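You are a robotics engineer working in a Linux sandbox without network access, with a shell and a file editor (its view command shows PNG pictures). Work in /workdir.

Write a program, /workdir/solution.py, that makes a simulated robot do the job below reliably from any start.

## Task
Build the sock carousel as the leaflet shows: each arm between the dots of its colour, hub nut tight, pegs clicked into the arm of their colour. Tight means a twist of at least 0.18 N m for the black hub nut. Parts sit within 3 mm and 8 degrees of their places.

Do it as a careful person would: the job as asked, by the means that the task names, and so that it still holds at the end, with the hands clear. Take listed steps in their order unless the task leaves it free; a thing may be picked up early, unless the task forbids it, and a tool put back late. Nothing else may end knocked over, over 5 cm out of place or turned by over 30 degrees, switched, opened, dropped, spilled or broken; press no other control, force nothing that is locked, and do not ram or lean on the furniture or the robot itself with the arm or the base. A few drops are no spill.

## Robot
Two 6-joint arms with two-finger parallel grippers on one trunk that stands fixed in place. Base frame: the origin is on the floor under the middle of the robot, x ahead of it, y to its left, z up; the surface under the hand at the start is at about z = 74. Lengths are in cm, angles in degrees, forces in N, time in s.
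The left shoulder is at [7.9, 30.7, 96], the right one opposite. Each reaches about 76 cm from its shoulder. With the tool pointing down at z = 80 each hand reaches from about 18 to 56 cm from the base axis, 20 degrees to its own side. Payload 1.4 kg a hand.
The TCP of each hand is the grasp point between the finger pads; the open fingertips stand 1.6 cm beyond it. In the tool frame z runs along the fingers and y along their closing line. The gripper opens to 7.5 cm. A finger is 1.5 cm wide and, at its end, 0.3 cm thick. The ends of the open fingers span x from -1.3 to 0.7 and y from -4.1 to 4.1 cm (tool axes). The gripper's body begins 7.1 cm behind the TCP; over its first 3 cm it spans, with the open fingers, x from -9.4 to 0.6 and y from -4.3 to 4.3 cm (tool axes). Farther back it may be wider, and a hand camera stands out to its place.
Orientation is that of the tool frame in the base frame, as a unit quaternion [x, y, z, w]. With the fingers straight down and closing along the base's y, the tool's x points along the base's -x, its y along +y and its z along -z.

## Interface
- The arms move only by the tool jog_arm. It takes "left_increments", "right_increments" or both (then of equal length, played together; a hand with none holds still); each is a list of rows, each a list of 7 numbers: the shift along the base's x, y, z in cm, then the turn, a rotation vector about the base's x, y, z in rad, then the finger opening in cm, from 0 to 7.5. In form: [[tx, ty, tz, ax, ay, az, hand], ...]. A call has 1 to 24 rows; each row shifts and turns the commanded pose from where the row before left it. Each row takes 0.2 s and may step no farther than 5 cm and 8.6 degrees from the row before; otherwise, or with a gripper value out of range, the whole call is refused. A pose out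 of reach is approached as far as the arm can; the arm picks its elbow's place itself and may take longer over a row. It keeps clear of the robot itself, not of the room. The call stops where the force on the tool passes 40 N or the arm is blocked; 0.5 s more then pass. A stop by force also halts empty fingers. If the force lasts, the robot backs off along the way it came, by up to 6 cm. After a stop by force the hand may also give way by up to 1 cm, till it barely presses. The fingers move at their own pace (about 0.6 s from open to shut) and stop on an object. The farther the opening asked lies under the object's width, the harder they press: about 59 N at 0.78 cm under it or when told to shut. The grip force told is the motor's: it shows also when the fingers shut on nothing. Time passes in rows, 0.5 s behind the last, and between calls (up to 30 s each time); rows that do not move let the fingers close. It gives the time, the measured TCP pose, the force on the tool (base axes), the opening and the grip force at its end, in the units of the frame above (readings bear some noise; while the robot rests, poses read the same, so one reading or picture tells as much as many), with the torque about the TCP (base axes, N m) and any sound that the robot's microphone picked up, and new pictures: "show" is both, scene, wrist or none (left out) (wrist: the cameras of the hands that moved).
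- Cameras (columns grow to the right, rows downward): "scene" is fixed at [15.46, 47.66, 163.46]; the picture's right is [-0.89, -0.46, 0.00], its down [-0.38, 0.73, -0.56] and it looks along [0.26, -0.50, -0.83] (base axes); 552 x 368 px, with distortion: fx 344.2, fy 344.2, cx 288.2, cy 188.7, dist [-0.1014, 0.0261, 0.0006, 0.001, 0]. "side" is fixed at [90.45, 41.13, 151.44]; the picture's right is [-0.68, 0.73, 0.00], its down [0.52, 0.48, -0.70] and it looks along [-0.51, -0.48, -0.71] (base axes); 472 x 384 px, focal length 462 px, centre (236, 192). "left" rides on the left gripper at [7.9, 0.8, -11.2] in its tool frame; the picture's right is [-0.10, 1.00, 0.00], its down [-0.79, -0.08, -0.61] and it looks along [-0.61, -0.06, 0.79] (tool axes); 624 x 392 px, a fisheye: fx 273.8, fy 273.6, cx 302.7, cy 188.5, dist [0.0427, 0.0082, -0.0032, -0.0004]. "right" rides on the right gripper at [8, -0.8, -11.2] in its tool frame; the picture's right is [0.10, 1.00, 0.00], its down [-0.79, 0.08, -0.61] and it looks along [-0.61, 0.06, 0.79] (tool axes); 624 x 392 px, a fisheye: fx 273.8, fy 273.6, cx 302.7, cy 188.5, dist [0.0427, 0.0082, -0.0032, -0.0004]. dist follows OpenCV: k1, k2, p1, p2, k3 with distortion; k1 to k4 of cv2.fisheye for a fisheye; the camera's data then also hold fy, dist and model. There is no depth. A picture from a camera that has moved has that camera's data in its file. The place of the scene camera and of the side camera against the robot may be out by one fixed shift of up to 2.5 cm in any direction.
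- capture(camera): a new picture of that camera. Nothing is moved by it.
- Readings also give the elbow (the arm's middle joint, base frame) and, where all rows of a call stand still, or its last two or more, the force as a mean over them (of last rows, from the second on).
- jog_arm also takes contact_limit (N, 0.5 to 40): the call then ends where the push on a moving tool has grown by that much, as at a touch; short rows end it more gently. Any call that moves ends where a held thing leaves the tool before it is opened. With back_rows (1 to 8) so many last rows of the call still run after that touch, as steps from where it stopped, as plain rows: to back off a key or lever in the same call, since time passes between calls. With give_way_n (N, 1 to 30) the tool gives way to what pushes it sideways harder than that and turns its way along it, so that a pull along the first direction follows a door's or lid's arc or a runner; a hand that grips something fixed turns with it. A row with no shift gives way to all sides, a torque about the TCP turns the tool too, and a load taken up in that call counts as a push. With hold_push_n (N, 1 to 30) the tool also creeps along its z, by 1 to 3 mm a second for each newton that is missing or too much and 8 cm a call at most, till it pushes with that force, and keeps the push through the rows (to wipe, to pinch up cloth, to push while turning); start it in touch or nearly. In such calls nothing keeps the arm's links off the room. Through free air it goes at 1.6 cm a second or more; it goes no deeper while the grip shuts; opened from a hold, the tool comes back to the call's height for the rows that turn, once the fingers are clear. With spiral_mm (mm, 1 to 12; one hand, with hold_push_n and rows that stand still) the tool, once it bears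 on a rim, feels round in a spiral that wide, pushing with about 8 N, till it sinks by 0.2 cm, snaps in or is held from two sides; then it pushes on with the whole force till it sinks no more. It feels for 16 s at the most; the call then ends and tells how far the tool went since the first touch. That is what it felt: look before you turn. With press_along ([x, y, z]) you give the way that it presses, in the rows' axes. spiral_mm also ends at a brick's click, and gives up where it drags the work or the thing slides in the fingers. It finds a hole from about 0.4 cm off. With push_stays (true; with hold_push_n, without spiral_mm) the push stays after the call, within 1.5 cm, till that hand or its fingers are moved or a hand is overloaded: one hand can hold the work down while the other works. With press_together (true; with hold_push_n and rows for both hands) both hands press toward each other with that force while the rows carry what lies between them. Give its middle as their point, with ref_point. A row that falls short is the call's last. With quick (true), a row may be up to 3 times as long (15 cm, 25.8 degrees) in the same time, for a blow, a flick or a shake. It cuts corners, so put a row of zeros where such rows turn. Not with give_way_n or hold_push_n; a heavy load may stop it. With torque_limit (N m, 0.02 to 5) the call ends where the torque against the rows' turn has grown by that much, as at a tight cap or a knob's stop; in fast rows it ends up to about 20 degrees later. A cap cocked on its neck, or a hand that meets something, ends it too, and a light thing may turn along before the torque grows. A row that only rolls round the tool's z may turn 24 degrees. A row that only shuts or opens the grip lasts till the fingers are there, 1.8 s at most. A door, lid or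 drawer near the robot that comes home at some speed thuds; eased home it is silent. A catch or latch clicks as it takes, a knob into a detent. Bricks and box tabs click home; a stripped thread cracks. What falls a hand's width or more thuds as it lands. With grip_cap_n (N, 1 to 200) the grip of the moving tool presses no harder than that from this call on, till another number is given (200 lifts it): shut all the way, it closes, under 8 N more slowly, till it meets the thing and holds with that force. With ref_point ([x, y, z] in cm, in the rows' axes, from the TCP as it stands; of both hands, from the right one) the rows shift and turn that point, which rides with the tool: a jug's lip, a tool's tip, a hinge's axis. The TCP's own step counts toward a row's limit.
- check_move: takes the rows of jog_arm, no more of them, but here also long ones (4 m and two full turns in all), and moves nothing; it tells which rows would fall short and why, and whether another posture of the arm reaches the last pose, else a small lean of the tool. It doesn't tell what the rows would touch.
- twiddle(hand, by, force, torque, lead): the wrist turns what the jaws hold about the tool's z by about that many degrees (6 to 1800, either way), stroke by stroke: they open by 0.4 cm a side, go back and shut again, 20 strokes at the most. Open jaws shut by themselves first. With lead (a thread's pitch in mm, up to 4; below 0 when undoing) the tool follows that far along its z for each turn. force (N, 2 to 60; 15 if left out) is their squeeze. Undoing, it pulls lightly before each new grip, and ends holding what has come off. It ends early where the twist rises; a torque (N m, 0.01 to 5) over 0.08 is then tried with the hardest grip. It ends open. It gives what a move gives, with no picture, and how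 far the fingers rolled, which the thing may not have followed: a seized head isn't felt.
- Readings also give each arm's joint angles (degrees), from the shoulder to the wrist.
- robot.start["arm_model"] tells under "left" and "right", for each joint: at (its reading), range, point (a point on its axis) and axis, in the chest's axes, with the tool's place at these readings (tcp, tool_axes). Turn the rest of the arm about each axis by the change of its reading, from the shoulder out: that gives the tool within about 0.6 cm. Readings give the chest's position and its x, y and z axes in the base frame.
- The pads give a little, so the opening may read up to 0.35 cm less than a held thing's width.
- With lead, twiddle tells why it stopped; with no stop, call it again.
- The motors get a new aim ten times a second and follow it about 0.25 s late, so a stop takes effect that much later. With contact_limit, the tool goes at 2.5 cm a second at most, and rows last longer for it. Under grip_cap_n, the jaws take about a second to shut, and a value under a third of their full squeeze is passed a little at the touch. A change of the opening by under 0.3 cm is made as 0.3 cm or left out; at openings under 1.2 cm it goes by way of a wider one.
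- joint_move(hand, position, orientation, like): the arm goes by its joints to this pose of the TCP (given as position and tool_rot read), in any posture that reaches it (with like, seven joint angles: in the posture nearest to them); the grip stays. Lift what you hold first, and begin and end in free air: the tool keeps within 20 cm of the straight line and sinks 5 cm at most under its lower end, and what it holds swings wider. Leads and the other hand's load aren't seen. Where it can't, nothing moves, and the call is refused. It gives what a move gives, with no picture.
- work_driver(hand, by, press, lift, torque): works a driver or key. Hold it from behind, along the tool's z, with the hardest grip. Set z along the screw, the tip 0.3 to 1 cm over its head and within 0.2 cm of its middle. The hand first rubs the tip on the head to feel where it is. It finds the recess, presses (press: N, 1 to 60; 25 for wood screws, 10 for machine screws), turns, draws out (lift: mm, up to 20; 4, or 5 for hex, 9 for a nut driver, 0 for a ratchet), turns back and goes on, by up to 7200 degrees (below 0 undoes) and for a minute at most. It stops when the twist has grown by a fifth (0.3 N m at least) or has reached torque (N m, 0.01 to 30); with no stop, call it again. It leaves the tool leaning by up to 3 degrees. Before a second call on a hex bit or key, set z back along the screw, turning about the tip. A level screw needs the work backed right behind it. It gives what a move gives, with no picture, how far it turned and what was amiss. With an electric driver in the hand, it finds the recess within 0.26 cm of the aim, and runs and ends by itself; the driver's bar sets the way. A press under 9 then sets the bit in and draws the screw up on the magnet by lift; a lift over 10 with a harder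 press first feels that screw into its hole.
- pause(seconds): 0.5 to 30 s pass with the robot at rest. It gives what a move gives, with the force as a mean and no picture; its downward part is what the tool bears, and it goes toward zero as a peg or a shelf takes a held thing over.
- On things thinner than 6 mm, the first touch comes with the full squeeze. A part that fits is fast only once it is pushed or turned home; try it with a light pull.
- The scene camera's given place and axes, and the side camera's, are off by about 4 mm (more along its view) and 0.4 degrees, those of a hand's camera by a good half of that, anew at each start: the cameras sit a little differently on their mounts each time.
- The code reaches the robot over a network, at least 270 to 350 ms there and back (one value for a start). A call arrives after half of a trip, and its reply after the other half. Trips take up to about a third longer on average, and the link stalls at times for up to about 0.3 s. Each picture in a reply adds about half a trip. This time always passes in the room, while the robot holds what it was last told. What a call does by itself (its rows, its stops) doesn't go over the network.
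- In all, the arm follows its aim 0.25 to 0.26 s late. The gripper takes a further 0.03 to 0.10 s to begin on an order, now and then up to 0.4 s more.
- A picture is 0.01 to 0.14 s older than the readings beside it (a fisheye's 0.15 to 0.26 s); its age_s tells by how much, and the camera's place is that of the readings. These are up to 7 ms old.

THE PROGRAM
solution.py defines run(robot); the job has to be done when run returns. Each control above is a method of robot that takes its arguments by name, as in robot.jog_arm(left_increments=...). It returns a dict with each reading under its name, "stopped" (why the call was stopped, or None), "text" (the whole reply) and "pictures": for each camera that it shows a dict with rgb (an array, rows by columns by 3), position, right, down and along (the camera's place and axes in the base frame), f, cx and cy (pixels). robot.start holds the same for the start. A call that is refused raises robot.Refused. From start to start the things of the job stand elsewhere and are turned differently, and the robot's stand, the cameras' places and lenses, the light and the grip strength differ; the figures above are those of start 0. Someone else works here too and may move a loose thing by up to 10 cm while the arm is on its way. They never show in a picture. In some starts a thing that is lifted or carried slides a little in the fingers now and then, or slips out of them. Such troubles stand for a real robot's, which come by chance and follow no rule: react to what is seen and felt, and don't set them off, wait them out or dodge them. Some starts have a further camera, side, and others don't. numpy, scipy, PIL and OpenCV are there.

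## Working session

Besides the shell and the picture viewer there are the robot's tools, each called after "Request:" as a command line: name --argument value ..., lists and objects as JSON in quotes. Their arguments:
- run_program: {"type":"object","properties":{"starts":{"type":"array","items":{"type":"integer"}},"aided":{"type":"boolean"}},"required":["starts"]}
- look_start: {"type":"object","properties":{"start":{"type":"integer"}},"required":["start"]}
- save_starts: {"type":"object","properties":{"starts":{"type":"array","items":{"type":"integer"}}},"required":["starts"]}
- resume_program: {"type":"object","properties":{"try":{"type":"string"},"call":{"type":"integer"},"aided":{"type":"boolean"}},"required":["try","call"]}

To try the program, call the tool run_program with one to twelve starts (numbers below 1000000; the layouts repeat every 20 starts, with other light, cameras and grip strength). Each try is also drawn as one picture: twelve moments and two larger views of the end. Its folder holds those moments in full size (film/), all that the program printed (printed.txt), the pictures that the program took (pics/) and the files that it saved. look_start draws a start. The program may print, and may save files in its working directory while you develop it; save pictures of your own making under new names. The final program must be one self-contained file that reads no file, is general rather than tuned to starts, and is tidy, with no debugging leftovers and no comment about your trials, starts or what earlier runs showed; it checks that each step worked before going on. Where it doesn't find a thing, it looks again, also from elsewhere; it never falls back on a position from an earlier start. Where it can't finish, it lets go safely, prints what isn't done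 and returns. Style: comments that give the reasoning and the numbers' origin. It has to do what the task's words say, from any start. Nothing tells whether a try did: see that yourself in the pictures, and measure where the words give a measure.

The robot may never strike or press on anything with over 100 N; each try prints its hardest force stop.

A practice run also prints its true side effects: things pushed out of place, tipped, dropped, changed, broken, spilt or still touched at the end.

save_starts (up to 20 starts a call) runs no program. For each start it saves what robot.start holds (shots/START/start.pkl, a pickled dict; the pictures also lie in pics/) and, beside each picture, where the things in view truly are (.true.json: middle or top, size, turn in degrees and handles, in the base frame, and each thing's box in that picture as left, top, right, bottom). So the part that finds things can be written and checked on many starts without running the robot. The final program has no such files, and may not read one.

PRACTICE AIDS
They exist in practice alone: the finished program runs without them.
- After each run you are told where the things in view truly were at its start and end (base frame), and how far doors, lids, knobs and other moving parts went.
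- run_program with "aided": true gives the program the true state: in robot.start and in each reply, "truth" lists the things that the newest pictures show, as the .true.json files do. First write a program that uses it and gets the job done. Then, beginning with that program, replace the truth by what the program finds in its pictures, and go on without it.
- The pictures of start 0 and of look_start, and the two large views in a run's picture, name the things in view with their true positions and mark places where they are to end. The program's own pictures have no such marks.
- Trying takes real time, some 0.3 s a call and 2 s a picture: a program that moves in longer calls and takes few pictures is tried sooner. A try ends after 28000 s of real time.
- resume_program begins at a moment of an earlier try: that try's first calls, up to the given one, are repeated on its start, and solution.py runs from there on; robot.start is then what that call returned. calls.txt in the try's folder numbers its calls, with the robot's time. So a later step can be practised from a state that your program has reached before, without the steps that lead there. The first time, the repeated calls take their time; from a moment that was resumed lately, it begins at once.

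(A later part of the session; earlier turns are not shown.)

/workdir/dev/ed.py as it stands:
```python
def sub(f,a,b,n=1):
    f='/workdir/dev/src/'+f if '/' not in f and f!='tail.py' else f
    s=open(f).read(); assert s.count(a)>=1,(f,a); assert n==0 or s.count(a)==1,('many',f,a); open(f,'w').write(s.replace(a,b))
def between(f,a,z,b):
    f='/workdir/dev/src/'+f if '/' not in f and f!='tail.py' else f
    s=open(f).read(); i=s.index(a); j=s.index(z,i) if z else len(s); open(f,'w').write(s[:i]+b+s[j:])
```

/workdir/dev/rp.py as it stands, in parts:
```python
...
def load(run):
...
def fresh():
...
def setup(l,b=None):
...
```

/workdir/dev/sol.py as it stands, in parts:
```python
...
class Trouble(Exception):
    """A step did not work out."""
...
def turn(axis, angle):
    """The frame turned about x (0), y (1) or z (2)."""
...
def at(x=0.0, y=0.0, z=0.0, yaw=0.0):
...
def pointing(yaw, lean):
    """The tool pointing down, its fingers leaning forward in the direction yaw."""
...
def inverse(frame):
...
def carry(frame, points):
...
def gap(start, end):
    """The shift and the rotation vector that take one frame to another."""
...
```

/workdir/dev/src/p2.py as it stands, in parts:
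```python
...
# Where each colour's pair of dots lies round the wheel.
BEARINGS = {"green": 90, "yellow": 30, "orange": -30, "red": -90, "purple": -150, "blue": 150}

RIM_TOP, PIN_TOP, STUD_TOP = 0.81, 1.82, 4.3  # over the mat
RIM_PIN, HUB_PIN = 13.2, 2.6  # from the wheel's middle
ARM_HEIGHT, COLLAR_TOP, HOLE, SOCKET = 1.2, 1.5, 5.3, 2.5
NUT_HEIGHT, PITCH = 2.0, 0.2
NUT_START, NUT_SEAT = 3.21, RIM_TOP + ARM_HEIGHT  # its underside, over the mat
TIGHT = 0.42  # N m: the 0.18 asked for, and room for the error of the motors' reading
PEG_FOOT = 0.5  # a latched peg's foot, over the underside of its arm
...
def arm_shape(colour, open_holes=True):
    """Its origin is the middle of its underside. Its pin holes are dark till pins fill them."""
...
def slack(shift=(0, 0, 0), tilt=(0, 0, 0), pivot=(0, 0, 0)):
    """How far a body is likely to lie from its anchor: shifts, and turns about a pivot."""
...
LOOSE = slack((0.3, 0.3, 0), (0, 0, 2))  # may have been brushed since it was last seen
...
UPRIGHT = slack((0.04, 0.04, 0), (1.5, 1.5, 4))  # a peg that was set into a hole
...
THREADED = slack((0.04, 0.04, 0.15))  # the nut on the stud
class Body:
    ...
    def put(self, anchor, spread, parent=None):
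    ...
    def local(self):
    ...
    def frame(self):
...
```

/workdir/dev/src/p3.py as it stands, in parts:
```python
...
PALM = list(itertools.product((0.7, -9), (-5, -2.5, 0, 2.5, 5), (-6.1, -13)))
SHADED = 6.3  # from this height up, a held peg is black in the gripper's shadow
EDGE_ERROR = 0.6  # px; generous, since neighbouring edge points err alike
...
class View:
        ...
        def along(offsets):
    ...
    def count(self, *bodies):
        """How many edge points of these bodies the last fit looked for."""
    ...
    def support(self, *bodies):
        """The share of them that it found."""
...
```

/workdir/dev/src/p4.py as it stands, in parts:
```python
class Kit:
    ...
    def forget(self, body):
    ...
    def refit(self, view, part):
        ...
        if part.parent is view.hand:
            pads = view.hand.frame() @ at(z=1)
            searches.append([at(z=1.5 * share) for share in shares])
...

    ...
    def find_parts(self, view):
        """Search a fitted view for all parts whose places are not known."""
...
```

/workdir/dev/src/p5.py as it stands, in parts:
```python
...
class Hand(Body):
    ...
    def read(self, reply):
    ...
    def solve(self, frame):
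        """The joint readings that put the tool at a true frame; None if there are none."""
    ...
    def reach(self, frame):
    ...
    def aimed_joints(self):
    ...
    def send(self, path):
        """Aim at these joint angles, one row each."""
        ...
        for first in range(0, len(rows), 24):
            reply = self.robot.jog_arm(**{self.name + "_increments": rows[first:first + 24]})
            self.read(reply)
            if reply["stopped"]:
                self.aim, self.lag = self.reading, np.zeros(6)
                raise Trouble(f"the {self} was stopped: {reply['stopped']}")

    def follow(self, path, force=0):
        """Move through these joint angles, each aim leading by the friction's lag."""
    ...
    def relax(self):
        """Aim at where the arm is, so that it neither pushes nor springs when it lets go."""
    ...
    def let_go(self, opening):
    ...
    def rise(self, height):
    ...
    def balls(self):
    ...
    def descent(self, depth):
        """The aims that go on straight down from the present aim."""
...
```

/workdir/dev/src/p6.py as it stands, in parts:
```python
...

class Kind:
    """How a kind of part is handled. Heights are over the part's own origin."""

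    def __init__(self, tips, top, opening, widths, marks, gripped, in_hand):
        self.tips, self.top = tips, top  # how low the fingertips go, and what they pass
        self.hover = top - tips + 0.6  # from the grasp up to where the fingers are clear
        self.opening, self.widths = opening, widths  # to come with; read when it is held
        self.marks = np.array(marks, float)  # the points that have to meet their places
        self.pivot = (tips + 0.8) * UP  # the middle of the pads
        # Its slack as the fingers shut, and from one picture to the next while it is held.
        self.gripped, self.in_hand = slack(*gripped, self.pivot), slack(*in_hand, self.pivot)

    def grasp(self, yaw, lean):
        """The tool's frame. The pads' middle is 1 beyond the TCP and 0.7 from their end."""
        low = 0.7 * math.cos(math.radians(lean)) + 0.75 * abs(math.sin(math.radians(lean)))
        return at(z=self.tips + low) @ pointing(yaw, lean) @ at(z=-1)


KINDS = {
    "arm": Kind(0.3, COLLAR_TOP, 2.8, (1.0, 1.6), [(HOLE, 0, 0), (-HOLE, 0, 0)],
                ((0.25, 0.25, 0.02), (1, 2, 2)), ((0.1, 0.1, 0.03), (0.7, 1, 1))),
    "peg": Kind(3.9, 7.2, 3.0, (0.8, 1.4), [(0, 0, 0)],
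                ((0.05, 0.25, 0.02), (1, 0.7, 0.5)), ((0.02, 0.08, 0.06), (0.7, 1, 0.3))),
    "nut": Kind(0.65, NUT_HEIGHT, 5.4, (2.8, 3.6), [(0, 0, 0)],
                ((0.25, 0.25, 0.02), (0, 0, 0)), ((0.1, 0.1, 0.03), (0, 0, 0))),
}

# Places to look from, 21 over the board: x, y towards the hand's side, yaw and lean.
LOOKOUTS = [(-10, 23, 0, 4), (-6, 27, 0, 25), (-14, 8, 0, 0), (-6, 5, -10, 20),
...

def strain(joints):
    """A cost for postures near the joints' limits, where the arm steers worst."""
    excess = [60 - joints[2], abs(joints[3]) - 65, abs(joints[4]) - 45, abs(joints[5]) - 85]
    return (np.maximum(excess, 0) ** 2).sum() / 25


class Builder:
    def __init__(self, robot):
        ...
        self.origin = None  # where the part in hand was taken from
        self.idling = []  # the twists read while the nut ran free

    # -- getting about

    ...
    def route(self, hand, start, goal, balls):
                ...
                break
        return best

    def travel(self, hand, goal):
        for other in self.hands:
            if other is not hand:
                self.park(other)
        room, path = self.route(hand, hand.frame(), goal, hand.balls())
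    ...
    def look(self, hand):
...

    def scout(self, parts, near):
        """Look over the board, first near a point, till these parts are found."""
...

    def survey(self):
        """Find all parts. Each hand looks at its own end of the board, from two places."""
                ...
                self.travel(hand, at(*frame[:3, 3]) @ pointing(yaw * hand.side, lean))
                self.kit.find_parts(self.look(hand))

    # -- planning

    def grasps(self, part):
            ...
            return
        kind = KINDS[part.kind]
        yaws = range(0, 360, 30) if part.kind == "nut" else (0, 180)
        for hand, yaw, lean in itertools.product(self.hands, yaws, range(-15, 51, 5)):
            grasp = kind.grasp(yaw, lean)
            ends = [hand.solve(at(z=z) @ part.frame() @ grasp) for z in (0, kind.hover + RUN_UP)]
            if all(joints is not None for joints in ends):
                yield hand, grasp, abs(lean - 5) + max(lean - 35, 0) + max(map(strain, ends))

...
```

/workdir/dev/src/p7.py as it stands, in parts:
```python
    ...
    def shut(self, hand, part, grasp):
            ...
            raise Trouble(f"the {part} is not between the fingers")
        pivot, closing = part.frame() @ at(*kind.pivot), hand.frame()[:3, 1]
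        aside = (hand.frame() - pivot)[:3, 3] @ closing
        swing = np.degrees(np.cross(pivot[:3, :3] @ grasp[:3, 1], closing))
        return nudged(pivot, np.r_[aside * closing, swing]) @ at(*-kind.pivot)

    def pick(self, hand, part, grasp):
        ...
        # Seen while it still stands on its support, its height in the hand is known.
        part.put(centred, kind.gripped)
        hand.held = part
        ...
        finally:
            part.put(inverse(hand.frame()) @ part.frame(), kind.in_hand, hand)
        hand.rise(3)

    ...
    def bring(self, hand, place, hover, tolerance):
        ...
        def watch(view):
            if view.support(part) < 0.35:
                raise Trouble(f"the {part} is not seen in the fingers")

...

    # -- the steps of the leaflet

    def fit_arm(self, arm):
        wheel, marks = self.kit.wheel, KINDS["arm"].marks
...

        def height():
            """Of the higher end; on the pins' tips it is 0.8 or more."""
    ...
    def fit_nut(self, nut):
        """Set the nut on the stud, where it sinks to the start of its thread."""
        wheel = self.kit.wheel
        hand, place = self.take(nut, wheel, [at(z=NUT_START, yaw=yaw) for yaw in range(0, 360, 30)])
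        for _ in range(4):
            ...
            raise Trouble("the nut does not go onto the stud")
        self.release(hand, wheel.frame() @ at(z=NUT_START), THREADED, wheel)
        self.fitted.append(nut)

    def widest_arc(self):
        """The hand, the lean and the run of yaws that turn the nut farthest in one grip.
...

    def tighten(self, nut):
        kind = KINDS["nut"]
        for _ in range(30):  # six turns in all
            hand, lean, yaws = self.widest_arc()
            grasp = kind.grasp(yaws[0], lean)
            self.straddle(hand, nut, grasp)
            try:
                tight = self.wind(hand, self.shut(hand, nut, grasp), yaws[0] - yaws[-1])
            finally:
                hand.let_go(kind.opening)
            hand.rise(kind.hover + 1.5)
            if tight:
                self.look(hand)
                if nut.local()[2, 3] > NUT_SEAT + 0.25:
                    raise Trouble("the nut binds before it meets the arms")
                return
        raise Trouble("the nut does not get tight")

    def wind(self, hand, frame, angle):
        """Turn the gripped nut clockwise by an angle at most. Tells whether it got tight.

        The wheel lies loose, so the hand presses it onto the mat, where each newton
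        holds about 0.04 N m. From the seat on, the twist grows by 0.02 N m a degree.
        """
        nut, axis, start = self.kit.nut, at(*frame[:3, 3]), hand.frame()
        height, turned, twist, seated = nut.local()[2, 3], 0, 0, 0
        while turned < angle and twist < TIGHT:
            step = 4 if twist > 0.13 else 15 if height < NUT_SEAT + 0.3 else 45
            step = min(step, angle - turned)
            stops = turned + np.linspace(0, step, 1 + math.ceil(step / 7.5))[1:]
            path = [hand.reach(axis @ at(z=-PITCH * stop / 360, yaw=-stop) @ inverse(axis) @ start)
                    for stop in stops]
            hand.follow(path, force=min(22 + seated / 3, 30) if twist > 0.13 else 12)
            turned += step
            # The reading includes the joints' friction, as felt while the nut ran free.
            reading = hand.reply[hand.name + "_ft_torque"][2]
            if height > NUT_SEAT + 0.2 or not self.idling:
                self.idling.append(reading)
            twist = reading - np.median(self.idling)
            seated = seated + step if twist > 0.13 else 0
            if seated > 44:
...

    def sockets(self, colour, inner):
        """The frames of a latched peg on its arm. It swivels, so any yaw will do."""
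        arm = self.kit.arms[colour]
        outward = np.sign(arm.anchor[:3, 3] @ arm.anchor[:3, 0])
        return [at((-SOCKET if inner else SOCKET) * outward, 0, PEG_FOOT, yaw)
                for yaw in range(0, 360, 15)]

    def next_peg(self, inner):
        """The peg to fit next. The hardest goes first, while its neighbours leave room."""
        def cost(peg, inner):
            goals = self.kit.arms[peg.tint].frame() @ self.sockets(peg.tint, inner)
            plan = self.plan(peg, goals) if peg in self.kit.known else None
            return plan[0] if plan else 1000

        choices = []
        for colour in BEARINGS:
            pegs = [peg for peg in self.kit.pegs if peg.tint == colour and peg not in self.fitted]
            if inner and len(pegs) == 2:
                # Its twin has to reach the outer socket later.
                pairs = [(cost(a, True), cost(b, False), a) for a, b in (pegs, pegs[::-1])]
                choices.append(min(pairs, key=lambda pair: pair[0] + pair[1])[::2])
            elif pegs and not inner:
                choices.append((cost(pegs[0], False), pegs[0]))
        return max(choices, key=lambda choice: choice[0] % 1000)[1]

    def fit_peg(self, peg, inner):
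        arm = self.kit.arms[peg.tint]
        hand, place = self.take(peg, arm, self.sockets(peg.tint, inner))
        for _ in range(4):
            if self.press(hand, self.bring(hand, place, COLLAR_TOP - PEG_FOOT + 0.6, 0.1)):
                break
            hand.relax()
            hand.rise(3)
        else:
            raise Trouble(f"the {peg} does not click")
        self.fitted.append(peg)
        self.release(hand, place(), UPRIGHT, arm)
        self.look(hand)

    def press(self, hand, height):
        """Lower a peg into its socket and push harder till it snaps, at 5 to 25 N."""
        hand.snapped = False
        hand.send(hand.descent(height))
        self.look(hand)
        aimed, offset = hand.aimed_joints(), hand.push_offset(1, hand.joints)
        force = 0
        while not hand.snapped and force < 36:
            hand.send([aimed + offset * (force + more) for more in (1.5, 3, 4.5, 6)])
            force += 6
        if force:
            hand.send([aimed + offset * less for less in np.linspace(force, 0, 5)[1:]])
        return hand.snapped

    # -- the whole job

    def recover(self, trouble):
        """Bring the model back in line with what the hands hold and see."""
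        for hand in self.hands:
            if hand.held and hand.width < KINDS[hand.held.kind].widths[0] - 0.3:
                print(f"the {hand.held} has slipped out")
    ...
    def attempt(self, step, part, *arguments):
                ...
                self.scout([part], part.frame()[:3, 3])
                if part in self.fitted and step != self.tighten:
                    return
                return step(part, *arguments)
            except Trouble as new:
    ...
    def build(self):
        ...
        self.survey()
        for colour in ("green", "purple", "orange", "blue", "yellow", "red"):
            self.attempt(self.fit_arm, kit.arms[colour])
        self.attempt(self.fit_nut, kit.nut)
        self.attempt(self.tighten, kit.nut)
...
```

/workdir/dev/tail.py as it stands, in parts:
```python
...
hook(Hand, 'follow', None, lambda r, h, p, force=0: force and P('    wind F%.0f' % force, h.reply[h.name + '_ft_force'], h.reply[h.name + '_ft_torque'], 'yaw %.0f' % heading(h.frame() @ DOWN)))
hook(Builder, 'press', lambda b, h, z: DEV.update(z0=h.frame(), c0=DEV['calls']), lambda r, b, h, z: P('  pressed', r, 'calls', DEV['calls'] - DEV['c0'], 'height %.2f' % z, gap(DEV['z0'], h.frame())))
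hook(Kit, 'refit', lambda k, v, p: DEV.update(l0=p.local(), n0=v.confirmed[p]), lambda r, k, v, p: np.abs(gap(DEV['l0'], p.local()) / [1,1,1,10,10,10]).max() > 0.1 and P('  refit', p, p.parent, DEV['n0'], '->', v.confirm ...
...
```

```bash
cd /workdir/dev && cat > e.py <<'E'
from ed import *
between('p6.py','class Kind:','# Places to look from','''class Kind:
    """How a kind of part is handled. Heights are over the part's own origin."""

    def __init__(self, tips, top, opening, widths, spots, marks, gripped, in_hand):
        self.tips = tips  # how low the fingertips go
        self.hover = top - tips + 0.6  # from the grasp up to where the fingers are clear
        self.opening, self.widths = opening, widths  # to come with; read when it is held
        self.spots = spots  # where along its x it can be gripped
        self.marks = np.array(marks, float)  # the points that have to meet their places
        # Its slack as the fingers shut, and from one picture to the next while it is held.
        self.gripped, self.in_hand = gripped, in_hand

    def grasp(self, yaw, lean, spot=0):
        """The tool's frame. The pads' middle lies 0.7 from their end."""
        low = 0.7 * math.cos(math.radians(lean)) + 0.75 * abs(math.sin(math.radians(lean)))
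        return at(spot, 0, self.tips + low) @ pointing(yaw, lean) @ at(*-PADS)


KINDS = {
    "arm": Kind(0.3, COLLAR_TOP, 2.8, (1.0, 1.6), (0, 4.4, -4.4), [(HOLE, 0, 0), (-HOLE, 0, 0)],
                ((0.25, 0.25, 0.02), (1, 2, 2)), ((0.1, 0.1, 0.03), (0.7, 1, 1))),
    "peg": Kind(3.9, 7.2, 3.0, (0.8, 1.4), (0,), [(0, 0, 0)],
                ((0.05, 0.1, 0.02), (1, 0.7, 0.5)), ((0.02, 0.05, 0.06), (0.7, 1, 0.3))),
    "nut": Kind(0.65, NUT_HEIGHT, 5.4, (2.8, 3.6), (0,), [(0, 0, 0)],
                ((0.25, 0.25, 0.02), (0, 0, 0)), ((0.1, 0.1, 0.03), (0, 0, 0))),
}

''')
sub('p3.py','''SHADED =''','''PADS = np.array([0.0, 0.0, 1.0])  # the middle of the finger pads
SHADED =''')
sub('p4.py','view.hand.frame() @ at(z=1)','view.hand.frame() @ at(*PADS)')
sub('p6.py','''        for hand, yaw, lean in itertools.product(self.hands, yaws, range(-15, 51, 5)):
            grasp = kind.grasp(yaw, lean)
''','''        for hand, yaw, lean, spot in itertools.product(self.hands, yaws, range(-15, 51, 5),
                                                       kind.spots):
            grasp = kind.grasp(yaw, lean, spot)
''')
sub('p6.py','''                yield hand, grasp, abs(lean - 5) + max(lean - 35, 0) + max(map(strain, ends))''',
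'''                awkward = abs(lean - 5) + max(lean - 35, 0) + 10 * abs(spot)
                yield hand, grasp, awkward + max(map(strain, ends))''')
sub('p7.py','''        pivot, closing = part.frame() @ at(*kind.pivot), hand.frame()[:3, 1]
''','''        pads = carry(grasp, PADS)
        pivot, closing = part.frame() @ at(*pads), hand.frame()[:3, 1]
''')
sub('p7.py','@ at(*-kind.pivot)','@ at(*-pads)')
sub('p7.py','''        kind = KINDS[part.kind]
        self.straddle(hand, part, grasp)
        centred''','''        kind, pads = KINDS[part.kind], carry(grasp, PADS)
        self.straddle(hand, part, grasp)
        centred''')
sub('p7.py','part.put(centred, kind.gripped)','part.put(centred, slack(*kind.gripped, pads))')
sub('p7.py','part.frame(), kind.in_hand, hand)','part.frame(), slack(*kind.in_hand, pads), hand)')
sub('p7.py','''            if view.support(part) < 0.35:
''','''            # Before things of its own colour, next to nothing of its outline can be judged.
            if view.count(part) > 12 and view.support(part) < 0.3:
''')
between('p7.py','    def fit_arm(','        def height():','''    def arm_seats(self, arm):
        """The frames of an arm on its pins; it fits either way round."""
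        return [turn(2, BEARINGS[arm.tint]) @ at((RIM_PIN + HUB_PIN) / 2, 0, RIM_TOP, yaw)
                for yaw in (0, 180)]

    def next_arm(self):
        """Opposite arms in turn; one that is hemmed in waits till its neighbours are gone."""
        arms = [self.kit.arms[colour] for colour in ARM_ORDER]
        arms = [arm for arm in arms if arm not in self.fitted]
        free = (arm for arm in arms if arm in self.kit.known
                and self.plan(arm, self.kit.wheel.frame() @ self.arm_seats(arm)))
        return next(free, arms[0])

    def fit_arm(self, arm):
        wheel, marks = self.kit.wheel, KINDS["arm"].marks
        arm.shape = arm_shape(arm.tint)
        hand, place = self.take(arm, wheel, self.arm_seats(arm))

''')
sub('p7.py','''        """Opposite arms in turn; one that is hemmed in waits till its neighbours are gone."""
        arms = [self.kit.arms[colour] for colour in ARM_ORDER]
        arms = [arm for arm in arms if arm not in self.fitted]
''','''        """An arm that is hemmed in waits till its neighbours are gone."""
        arms = [arm for arm in self.kit.arms.values() if arm not in self.fitted]
''')
sub('p2.py','''BEARINGS = {"green": 90, "yellow": 30, "orange": -30, "red": -90, "purple": -150, "blue": 150}''',
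'''BEARINGS = {"green": 90, "purple": -150, "orange": -30, "blue": 150, "yellow": 30, "red": -90}''')
between('p7.py','    def tighten(','    def sockets(','''    def tighten(self, nut):
        kind = KINDS["nut"]
        for _ in range(30):  # six turns in all
            if self.tight:
                return
            hand, lean, yaws = self.widest_arc()
            grasp = kind.grasp(yaws[0], lean)
            self.straddle(hand, nut, grasp)
            try:
                self.wind(hand, self.shut(hand, nut, grasp), yaws[0] - yaws[-1])
            finally:
                hand.let_go(kind.opening)
                hand.rise(kind.hover + 1.5)
        raise Trouble("the nut does not get tight")

    def wind(self, hand, frame, angle):
        """Turn the gripped nut clockwise by an angle, or till it is tight.

        The wheel lies loose, so the hand presses it onto the mat with 15 N, which holds
        about 0.6 N m. From the seat on, the twist grows by up to 0.04 N m a degree.
        """
        nut, axis, start = self.kit.nut, at(*frame[:3, 3]), hand.frame()
        height, turned, twists = nut.local()[2, 3], 0, []
        while turned < angle and not self.tight:
            step = min(10 if height < NUT_SEAT + 0.25 else 45, angle - turned)
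            stops = turned + np.linspace(0, step, 1 + math.ceil(step / 7.5))[1:]
            path = [hand.reach(axis @ at(z=-PITCH * stop / 360, yaw=-stop) @ inverse(axis) @ start)
                    for stop in stops]
            hand.follow(path, force=15)
            turned += step
            # The reading includes the joints' friction, as felt while the nut ran free.
            reading = hand.reply[hand.name + "_ft_torque"][2]
            if height > NUT_SEAT + 0.2 or not self.idling:
                self.idling.append(reading)
            twists.append(reading - np.median(self.idling))
            # A twist that stays somewhat lower means that the wheel is turning along.
            self.tight = twists[-1] > TIGHT or len(twists) > 3 and min(twists[-4:]) > 0.7 * TIGHT
        nut.put(at(z=max(height - PITCH * turned / 360, NUT_SEAT)), THREADED, self.kit.wheel)

''')
sub('p2.py','TIGHT = 0.42','TIGHT = 0.38')
sub('p6.py','''        self.idling = []  # the twists read while the nut ran free
''','''        self.idling = []  # the twists read while the nut ran free
        self.tight = False
''')
between('p7.py','    def fit_peg(','    # -- the whole job','''    def fit_peg(self, peg, inner):
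        if peg in self.fitted:
            return
        arm = self.kit.arms[peg.tint]
        hand, place = self.take(peg, arm, self.sockets(peg.tint, inner))
        hand.snapped = False
        try:
            for _ in range(4):
                self.press(hand, self.bring(hand, place, COLLAR_TOP - PEG_FOOT + 0.6, 0.1))
                if hand.snapped:
                    break
                hand.relax()
                hand.rise(3)
            else:
                raise Trouble(f"the {peg} does not click")
        finally:
            # The jolt of the click can stop the arm; a latched peg must never be lifted.
            if hand.snapped:
                self.fitted.append(peg)
                self.release(hand, place(), UPRIGHT, arm)
        self.look(hand)

    def press(self, hand, height):
        """Lower a peg into its socket and push harder till it snaps, at 5 to 25 N."""
        hand.send(hand.descent(height))
        aimed, offset = hand.aimed_joints(), hand.push_offset(1, hand.joints)
        force = 0
        while not hand.snapped and force < 34:
            hand.send([aimed + offset * (force + more) for more in (1, 2, 3, 4)])
            force += 4
        if force:
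            hand.send([aimed + offset * less for less in np.linspace(force, 0, 5)[1:]])

''')
sub('p7.py','''                if part in self.fitted and step != self.tighten:
                    return
''','')
sub('p7.py','''        for colour in ("green", "purple", "orange", "blue", "yellow", "red"):
            self.attempt(self.fit_arm, kit.arms[colour])
''','''        for _ in kit.arms:
            self.attempt(self.fit_arm, self.next_arm())
''')
sub('p7.py','''        wheel = self.kit.wheel
        hand, place = self.take(nut''','''        if nut in self.fitted:
            return
        wheel = self.kit.wheel
        hand, place = self.take(nut''')
sub('p7.py','''        self.release(hand, wheel.frame() @ at(z=NUT_START), THREADED, wheel)
        self.fitted.append(nut)
''','''        self.fitted.append(nut)
        self.release(hand, wheel.frame() @ at(z=NUT_START), THREADED, wheel)
''')
sub('tail.py',"P('  pressed', r,","P('  pressed', h.snapped,")
E
python e.py; grep -n "kit.arms.values\|list(BEARINGS)" src/*.py tail.py rp.py
```

```text
src/p4.py:11:        self.pegs = [Body("peg", colour, peg_shape(colour)) for colour in 2 * list(BEARINGS)]
src/p7.py:119:        arms = [arm for arm in self.kit.arms.values() if arm not in self.fitted]
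rp.py:18:    for a in b.kit.arms.values(): a.shape=arm_shape(a.tint)
```

```bash
cd /workdir/runs && grep -h "TEXT" 026_*/log.txt 02[0-5]*/log.txt 01*/log.txt | sed 's/^\[[^]]*\]//; s/[0-9.]\+/N/g' | cut -c1-330 | sort | uniq -c | sort -rn | head -20; grep -n "cannot reach\|not settle" -B7 026_start1/log.txt | cut -c1-200 | sed 's/corr \[[^]]*\]//' | tail -18
```

```text
    117    TEXT ['heard: snap']
     24    TEXT ['left_mean force: [N, -N, N]', 'right_mean force: [N, -N, N]']
     14    TEXT ['stops so far: N, the hardest at N N']
      5    TEXT ['left_mean force: [-N, N, -N]', 'right_mean force: [N, -N, N]']
      4    TEXT ['left_mean force: [N, N, N]', 'right_mean force: [N, -N, N]']
      4    TEXT ['left_mean force: [N, N, N]', 'right_mean force: [-N, -N, N]']
      4    TEXT ['left_mean force: [-N, -N, N]', 'right_mean force: [N, -N, N]']
      3    TEXT ['left_mean force: [-N, N, N]', 'right_mean force: [N, -N, N]']
      2    TEXT ['left_mean force: [N, N, N]', 'right_mean force: [N, N, N]']
      1    TEXT ['left_mean force: [N, -N, N]', 'right_mean force: [N, N, N]']
      1    TEXT ['left_mean force: [N, -N, -N]', 'right_mean force: [N, -N, N]']
      1    TEXT ['left_mean force: [-N, -N, N]', 'right_mean force: [N, N, N]']
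      1    TEXT ['heard: snap', 'stops so far: N, the hardest at N N', 'stopped in row N (left hand): the force on the tool passed its limit at N N (the readings are from after the stop); the commanded pose is now the measured one']
133-[ 146  331.4]   settled [-0.01  0.03  0.01  0.39 -0.13  0.  ] q [27.72 39.58 95.8  28.02  0.49  6.29] lag [ 0.21  1.42  0.99 -1.7   1.15  1.08]
134-[ 148  334.4]   look58 r sup 0.81  wheel [50.38 -7.33] 3.1 168/196 purple arm 21/47 off [ 0.    0.   -0.   -0.01 -0.01  0.  ] true [45.3, -9.9, 77.6] yaw 
135-[ 150  339.2]   look59 r sup 0.79  wheel [50.4  -7.36] 3.2 165/196 purple arm 20/46 off [ 0.01 -0.01  0.   -0.   -0.11 -0.08] true [45.3, -9.9, 77.4] yaw 
136-[ 151  342.0] PRINT the purple arm does not go onto its pins
137-[ 151  342.0]   PUT BACK purple arm
138-[ 151  342.0]   route room 2.4 rows 15 top 83.9
139-[ 153  346.7]   look60 r sup 0.92  wheel [50.4  -7.36] 3.2 21/21 purple arm 26/46 off [-0.    0.   -0.   -0.01 -0.04 -0.  ] true [37.3, 13.6, 80.1] yaw -9
140:[ 153  346.7] PRINT the right hand cannot reach its aim
--
160-[ 173  397.1]     stroke [ 0.14 -0.03  0.6   0.06 -0.18 -0.03]
161-[ 174  400.8]     stroke [ 0.1   0.13  0.48 -0.02  0.04  0.08]
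162-[ 175  404.5]     stroke [-0.1  -0.13  0.34 -0.21  0.35 -0.06]
163-[ 176  408.2]     stroke [-0.06 -0.41  0.35 -0.57  0.35 -0.11]
164-[ 177  411.8]     stroke [ 0.03  0.16  0.32  0.05 -0.17  0.08]
165-[ 178  415.5]     stroke [ 0.08  0.14  0.3   0.05 -0.52 -0.05]
166-[ 179  419.2]     stroke [ 0.38 -0.11  0.29  0.11 -0.29 -0.14]
167:[ 179  419.2] PRINT the right hand does not settle
```

```bash
cd /workdir/dev && cat > e.py <<'E'
from ed import *
sub('p2.py','''BEARINGS = {"green": 90, "purple": -150, "orange": -30, "blue": 150, "yellow": 30, "red": -90}''',
'''BEARINGS = {"green": 90, "yellow": 30, "orange": -30, "red": -90, "purple": -150, "blue": 150}''')
between('p7.py','    def next_arm(','    def fit_arm(','''    def next_arm(self):
        """The easiest goes first, so one that is hemmed in waits for its neighbours."""
        kit = self.kit
        return min((arm for arm in kit.arms.values() if arm not in self.fitted),
                   key=lambda arm: self.cost(arm, kit.wheel.frame() @ self.arm_seats(arm)))

''')
sub('p6.py','''        return best
''','''        return best

    def cost(self, part, goals):
        plan = self.plan(part, goals) if part in self.kit.known else None
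        return plan[0] if plan else HOPELESS
''') if False else None
s=open('src/p6.py').read()
s+='''
    def cost(self, part, goals):
        plan = self.plan(part, goals) if part in self.kit.known else None
        return plan[0] if plan else HOPELESS

'''
open('src/p6.py','w').write(s)
sub('p6.py','''

def strain(''','''HOPELESS = 1000  # the cost of a part that is not found, or that no hand can take


def strain(''')
between('p7.py','    def sockets(','        hand, place = self.take(peg','''    def sockets(self, colour, inner):
        """The frames of a latched peg on its arm. It swivels, so any yaw will do."""
        arm = self.kit.arms[colour]
        outward = np.sign(arm.anchor[:3, 3] @ arm.anchor[:3, 0])
        return [at((-SOCKET if inner else SOCKET) * outward, 0, PEG_FOOT, yaw)
                for yaw in range(0, 360, 15)]

    def inner_pegs_due(self):
        return sum(peg in self.fitted for peg in self.kit.pegs) < len(BEARINGS)

    def next_peg(self):
        """The hardest goes first, while its neighbours leave room."""
        def cost(peg, inner):
            return self.cost(peg, self.kit.arms[peg.tint].frame() @ self.sockets(peg.tint, inner))

        choices = []
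        for colour in BEARINGS:
            pegs = [peg for peg in self.kit.pegs if peg.tint == colour and peg not in self.fitted]
            if len(pegs) == 2:
                # Its twin has to reach the outer socket later.
                pairs = [(cost(a, True), cost(b, False), a) for a, b in (pegs, pegs[::-1])]
                choices.append(min(pairs, key=lambda pair: pair[0] + pair[1])[::2])
            elif pegs and not self.inner_pegs_due():
                choices.append((cost(pegs[0], False), pegs[0]))
        return max(choices, key=lambda choice: choice[0] % HOPELESS)[1]

    def fit_peg(self, peg):
        arm, inner = self.kit.arms[peg.tint], self.inner_pegs_due()
''')
sub('p7.py','''        if nut in self.fitted:
            return
''','')
sub('p7.py','''            if self.tight:
                return
            hand, lean''','''            hand, lean''')
sub('p7.py','''                hand.rise(kind.hover + 1.5)
        raise Trouble("the nut does not get tight")''','''                hand.rise(kind.hover + 1.5)
            if self.tight:
                self.look(hand)
                self.tight = nut.local()[2, 3] < NUT_SEAT + 0.3
                break
        if not self.tight:
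            raise Trouble("the nut does not get tight on the arms")''')
sub('p7.py','''    # -- the steps of the leaflet
''','''    def set_down(self, hand):
        """Lower the held part onto whatever lies below it, and let go."""
        depth = next((down for down in np.arange(0, 30, 0.3) if self.clearance(
            [at(z=-down) @ hand.frame()], hand.balls()) < 0.1), 0)
        hand.send(hand.descent(depth))
        self.release(hand, hand.held.frame(), LOOSE, None)

    # -- the steps of the leaflet
''')
between('p7.py','    # -- the whole job',None,'''    # -- the whole job

    def undone(self):
        kit = self.kit
        return [part for part in (*kit.arms.values(), kit.nut, *kit.pegs) if part not in self.fitted]

    def advance(self):
        """Do the step that is due. A part that is in hand already goes on."""
        undone = self.undone()
        if not self.surveyed:
            return self.survey()
        if self.kit.nut in self.fitted and not self.tight:
            return self.tighten(self.kit.nut)
        choose, fit = {"arm": (self.next_arm, self.fit_arm),
                       "nut": (lambda: self.kit.nut, self.fit_nut),
                       "peg": (self.next_peg, self.fit_peg)}[undone[0].kind]
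        part = next((hand.held for hand in self.hands if hand.held), None) or choose()
        self.scout(part)
        return fit(part)

    def recover(self, trouble):
        """Bring the model back in line with what the hands hold and see."""
        for hand in self.hands:
            if hand.held and hand.width < KINDS[hand.held.kind].widths[0] - 0.3:
                print(f"the {hand.held} has slipped out")
                hand.held.put(hand.held.frame(), LOOSE)
                self.kit.forget(hand.held)
                hand.held = None
        if isinstance(trouble, Lost):
            self.locate(trouble.hand)

    def build(self):
        """Go through the steps. One that fails is tried afresh, every other time with a new grip."""
        troubles = []
        while self.undone() and len(troubles) < 10:
            try:
                if troubles:
                    self.recover(troubles[-1])
                for hand in self.hands:
                    if hand.held and len(troubles) % 2 == 0:
                        self.put_back(hand)
                self.advance()
                troubles = []
            except Trouble as trouble:
                print(trouble)
                troubles.append(trouble)

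    def finish(self):
        """Put down what is still held, and take the hands clear."""
        self.recover(None)
        for hand in self.hands:
            for action in (self.put_back, self.set_down, self.park):
                try:
                    if hand.held or action == self.park:
                        action(hand)
                except Trouble as trouble:
                    print(trouble)


def run(robot):
    builder = Builder(robot)
    builder.build()
    builder.finish()
    undone = [f"the {part} is not fitted" for part in builder.undone()]
    if not builder.tight:
        undone.append("the nut is not tight")
    print("Not done: " + ", ".join(undone) if undone else "The carousel is built.")
''')
sub('p6.py','''        self.tight = False
''','''        self.surveyed = self.tight = False
''')
between('p6.py','    def scout(','    def survey(','''    def scout(self, part):
        """Look over the board, first where a part last was, till it is found."""
        kit, lookouts = self.kit, []
        for hand, (x, y, yaw, lean) in itertools.product(self.hands, LOOKOUTS):
            frame = kit.board.frame() @ at(x, y * hand.side, 21)
            frame = at(*frame[:3, 3]) @ pointing(yaw * hand.side, lean)
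            if hand.solve(frame) is not None:
                lookouts.append((hand, frame))
        lookouts.sort(key=lambda entry: np.linalg.norm((entry[1] - part.frame())[:2, 3]))
        while part not in kit.known:
            if not lookouts:
                raise Trouble(f"the {part} is not to be found")
            hand, frame = lookouts.pop(0)
            hand.opening = 7.5
            self.travel(hand, frame)
            kit.find_parts(self.look(hand))

''')
sub('p6.py','''                self.kit.find_parts(self.look(hand))

    # -- planning''','''                self.kit.find_parts(self.look(hand))
        self.surveyed = True

    # -- planning''')
sub('p5.py','''            reply = self.robot.jog_arm(**{self.name + "_increments": rows[first:first + 24]})
            self.read(reply)
            if reply["stopped"]:
                self.aim, self.lag = self.reading, np.zeros(6)
                raise Trouble(f"the {self} was stopped: {reply['stopped']}")
''','''            self.read(self.robot.jog_arm(**{self.name + "_increments": rows[first:first + 24]}))
            if self.reply["stopped"]:
                self.aim, self.lag = self.reading, np.zeros(6)
                raise Trouble(f"the {self} was stopped: {self.reply['stopped']}")
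''')
E
python e.py; ./mk.sh; sed -n '/def plan/,$p' src/p6.py | tail -22; cat > t6.py <<'E'
from rp import *
import time
for run in ('026_start19','026_start1'):
    D=load(run); b=None
    for l in D['log'][:32]:
        bb,h=setup(l)
        if b is not None and not bb.fitted and not h.held:
            pass
        if l['where'][-1]=='look' and 'purple' in bb.kit.arms and bb.kit.arms['purple'] in bb.kit.known:
            a=bb.kit.arms['purple']; f0=a.frame()
            try: v=bb.look(h)
            except Trouble as t: print(t); continue
            print(run,l['n'],v.confirmed.get(a),v.count(a),gap(f0,a.frame())[:3],a.parent)
E
python t6.py | awk '$4>10' | head -40
```

```text
        for (hand, grasp, cost), goal in itertools.product(self.grasps(part), goals):
            ends = [hand.solve(at(z=z) @ goal @ grasp) for z in (0, 2 + RUN_UP)]
            if all(joints is not None for joints in ends):
                twist = 0.05 * (abs(ends[0][4]) + abs(ends[0][5]))
                options.append((cost + max(map(strain, ends)) + twist, hand, grasp, goal))
        best = None
        for cost, hand, grasp, goal in sorted(options, key=lambda option: option[0]):
            if best and cost > best[0]:
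                break
            sites = [goal] if hand.held else [part.frame(), goal]
            frames = [at(z=z) @ site @ grasp for site in sites for z in (0.8, 3)]
            room = self.clearance(frames, balls, [part])
            cost += 25 * max(1.1 - room, 0)
            if room > 0.25 and (not best or cost < best[0]):
                best = cost, hand, grasp, goal
        return best


    def cost(self, part, goals):
        plan = self.plan(part, goals) if part in self.kit.known else None
        return plan[0] if plan else HOPELESS

026_start19 5 78 81 [-0.45  0.03  0.  ] None
026_start19 6 13 13 [0.02 0.03 0.  ] None
026_start19 7 69 70 [0.03 0.02 0.  ] None
026_start19 8 57 57 [-0.01 -0.    0.  ] None
026_start19 9 59 59 [ 0.   -0.01  0.  ] None
026_start19 16 66 66 [0.03 0.1  0.  ] None
026_start19 17 76 81 [-0.04  0.98  0.  ] None
026_start19 18 34 46 [-0.08  1.29  0.05] None
026_start19 19 36 46 [1.19 1.1  0.45] right hand
026_start19 20 44 47 [ 0.96  0.14 -0.17] right hand
026_start19 21 29 48 [ 0.03 -0.03 -0.01] right hand
026_start19 22 27 48 [0.06 0.01 0.06] right hand
026_start19 23 40 44 [ 0.73  0.54 -0.03] right hand
026_start19 24 23 48 [-0.16  0.07 -0.05] right hand
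026_start19 25 43 47 [ 0.92  0.38 -0.15] right hand
026_start19 26 26 48 [ 0.01  0.04 -0.03] right hand
026_start19 27 40 47 [0.8  0.44 0.01] right hand
026_start19 28 28 48 [0.01 0.02 0.01] right hand
026_start19 29 41 47 [ 0.68  0.6  -0.19] right hand
026_start19 30 40 46 [ 0.89  0.36 -0.13] right hand
026_start19 31 42 47 [ 0.66  0.41 -0.08] right hand
026_start19 32 43 47 [0.81 0.47 0.02] right hand
026_start1 5 79 81 [-0.01 -0.04  0.  ] None
026_start1 6 26 27 [0.06 0.03 0.  ] None
026_start1 7 54 55 [ 0.03 -0.    0.  ] None
026_start1 8 50 51 [-0.   -0.01  0.  ] None
026_start1 9 54 55 [ 0.01 -0.03  0.  ] None
026_start1 15 70 70 [ 0.01 -0.01  0.  ] None
026_start1 16 70 70 [-0.01  1.01  0.  ] None
026_start1 17 37 48 [0.32 1.27 0.07] None
026_start1 18 46 48 [1.06 1.23 0.28] right hand
026_start1 19 45 48 [ 0.96  0.21 -0.15] right hand
026_start1 20 44 48 [ 0.73  0.4  -0.06] right hand
026_start1 21 36 47 [0.97 0.48 0.11] right hand
026_start1 22 38 45 [0.63 0.57 0.01] right hand
026_start1 23 38 48 [ 0.75  0.62 -0.  ] right hand
026_start1 24 38 48 [1.09 0.32 0.03] right hand
026_start1 25 36 49 [0.91 0.48 0.01] right hand
026_start1 26 40 49 [0.8  0.45 0.03] right hand
026_start1 27 40 45 [0.66 0.53 0.  ] right hand
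```

```bash
cd /workdir/dev && grep "look1[5-9] \|pick.*purple\|shift" ../runs/026_start19/log.txt | head -8 | cut -c1-250; python rp.py 026_start19 5,16,17,18 1.0 2
```

```text
[  15   40.1]   shift (0.5337456490266916-4.80687693096075j) -0.1055943016270508 0.015261872880555923
[  41   98.0]   look15 l sup 0.88 corr [ 0.05  0.23 -0.3   0.19  0.16  0.24] wheel [48.54 -6.14] 0.1 164/197 green arm 49/50 off [ 0.03 -0.03 -0.03 -0.47 -0.25  0.29] true [49.1, -3.0, 76.4] yaw -90.0 tilt 0 est-true [-0.02 -0.11 -0.02] 0.3
[  41   98.0]   pick right purple arm lean 30 [48.73 63.62 57.44 31.2  18.77 38.4 ]
[  46  118.6]   look16 r sup 0.78 corr [ 0.08 -0.2  -0.92 -0.74 -0.2  -0.21] wheel [48.54 -6.14] 0.1 0/0 purple arm 34/56 off [0. 0. 0. 0. 0. 0.] true [42.5, 14.0, 75.6] yaw -90.0 tilt 0 est-true [ 0.07 -1.04  0.  ] -0.2
[  48  123.0]   look17 r sup 0.78 corr [ 0.15 -0.11  0.02 -0.19 -0.23  0.04] wheel [48.54 -6.14] 0.1 0/0 purple arm 48/81 off [0. 0. 0. 0. 0. 0.] true [42.5, 14.0, 75.6] yaw -90.0 tilt 0 est-true [ 0.03 -1.06  0.  ] 0.2
[  51  128.1]   look18 r sup 0.80 corr [ 0.03  0.02 -0.06 -0.03  0.04 -0.05] wheel [48.54 -6.14] 0.1 0/0 purple arm 25/48 off [0. 0. 0. 0. 0. 0.] true [42.6, 14.0, 75.7] yaw -90.0 tilt 0 est-true [-0.04 -0.94 -0.1 ] -0.3
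[  54  135.9]   look19 r sup 0.84 corr [ 0.27  0.54  0.4   0.86 -0.42  0.83] wheel [48.59 -6.18] 0.3 182/204 purple arm 26/48 off [-0.01 -0.    0.01 -0.23  0.01 -0.05] true [42.8, -14.0, 81.3] yaw -149.0 tilt 3 est-true [-0.66 -0.58  0.04] 0.3
[ 161  363.0]   pick right purple arm lean 30 [48.13 60.78 60.88 30.39 20.06 39.07]
```

View /tmp/a.png

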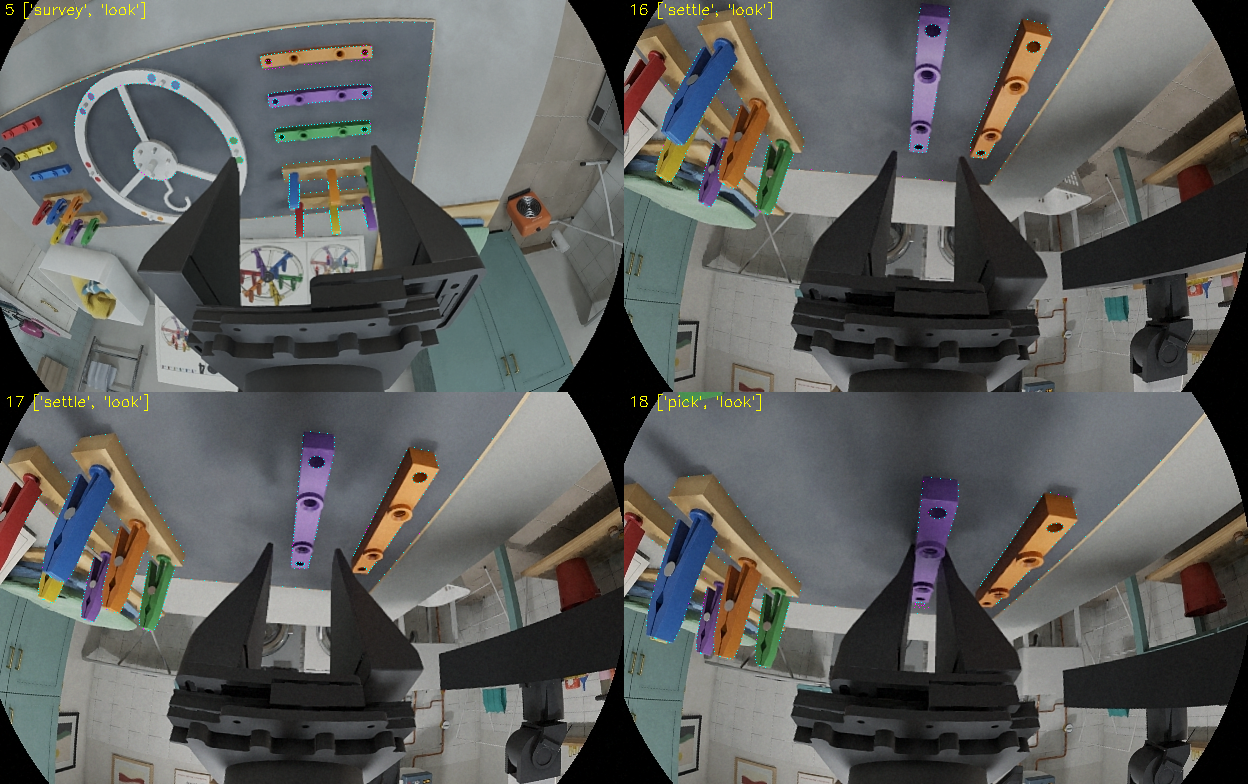

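```bash
cd /workdir/dev && python - <<'E'
from ed import *
sub('p6.py','''        return best


    def cost''','''        return best

    def cost''')
E
./mk.sh; cat > t7.py <<'E'
from rp import *
import time
D=load('026_start3'); 
for c in sorted(D['checks']):
    b=fresh(); restore(b,D['checks'][c]); t=time.process_time(); u=b.undone()
    p=b.next_arm() if u[0].kind=='arm' else b.next_peg() if u[0].kind=='peg' else u[0]
    print(c,len(u),p,'%.1f'%(time.process_time()-t),end='; ')
E
python t7.py; python -m pyflakes sol.py 2>/dev/null | head
```

```text
15 19 green arm 0.2; 38 18 red arm 0.1; 62 17 red arm 0.1; 90 16 yellow arm 0.1; 110 15 yellow arm 0.1; 131 14 red arm 0.0; 157 13 nut 0.0; 162 13 nut 0.0; 182 12 orange peg 0.6; 384 12 orange peg 0.6; 411 11 red peg 0.5; 434 10 blue peg 0.4; 462 9 yellow peg 0.3; 488 8 green peg 0.2; 513 7 purple peg 0.1; 539 6 yellow peg 0.2; 565 5 purple peg 0.1; 591 4 green peg 0.1; 618 3 red peg 0.1; 643 2 blue peg 0.1; 667 1 orange peg 0.0; 
```

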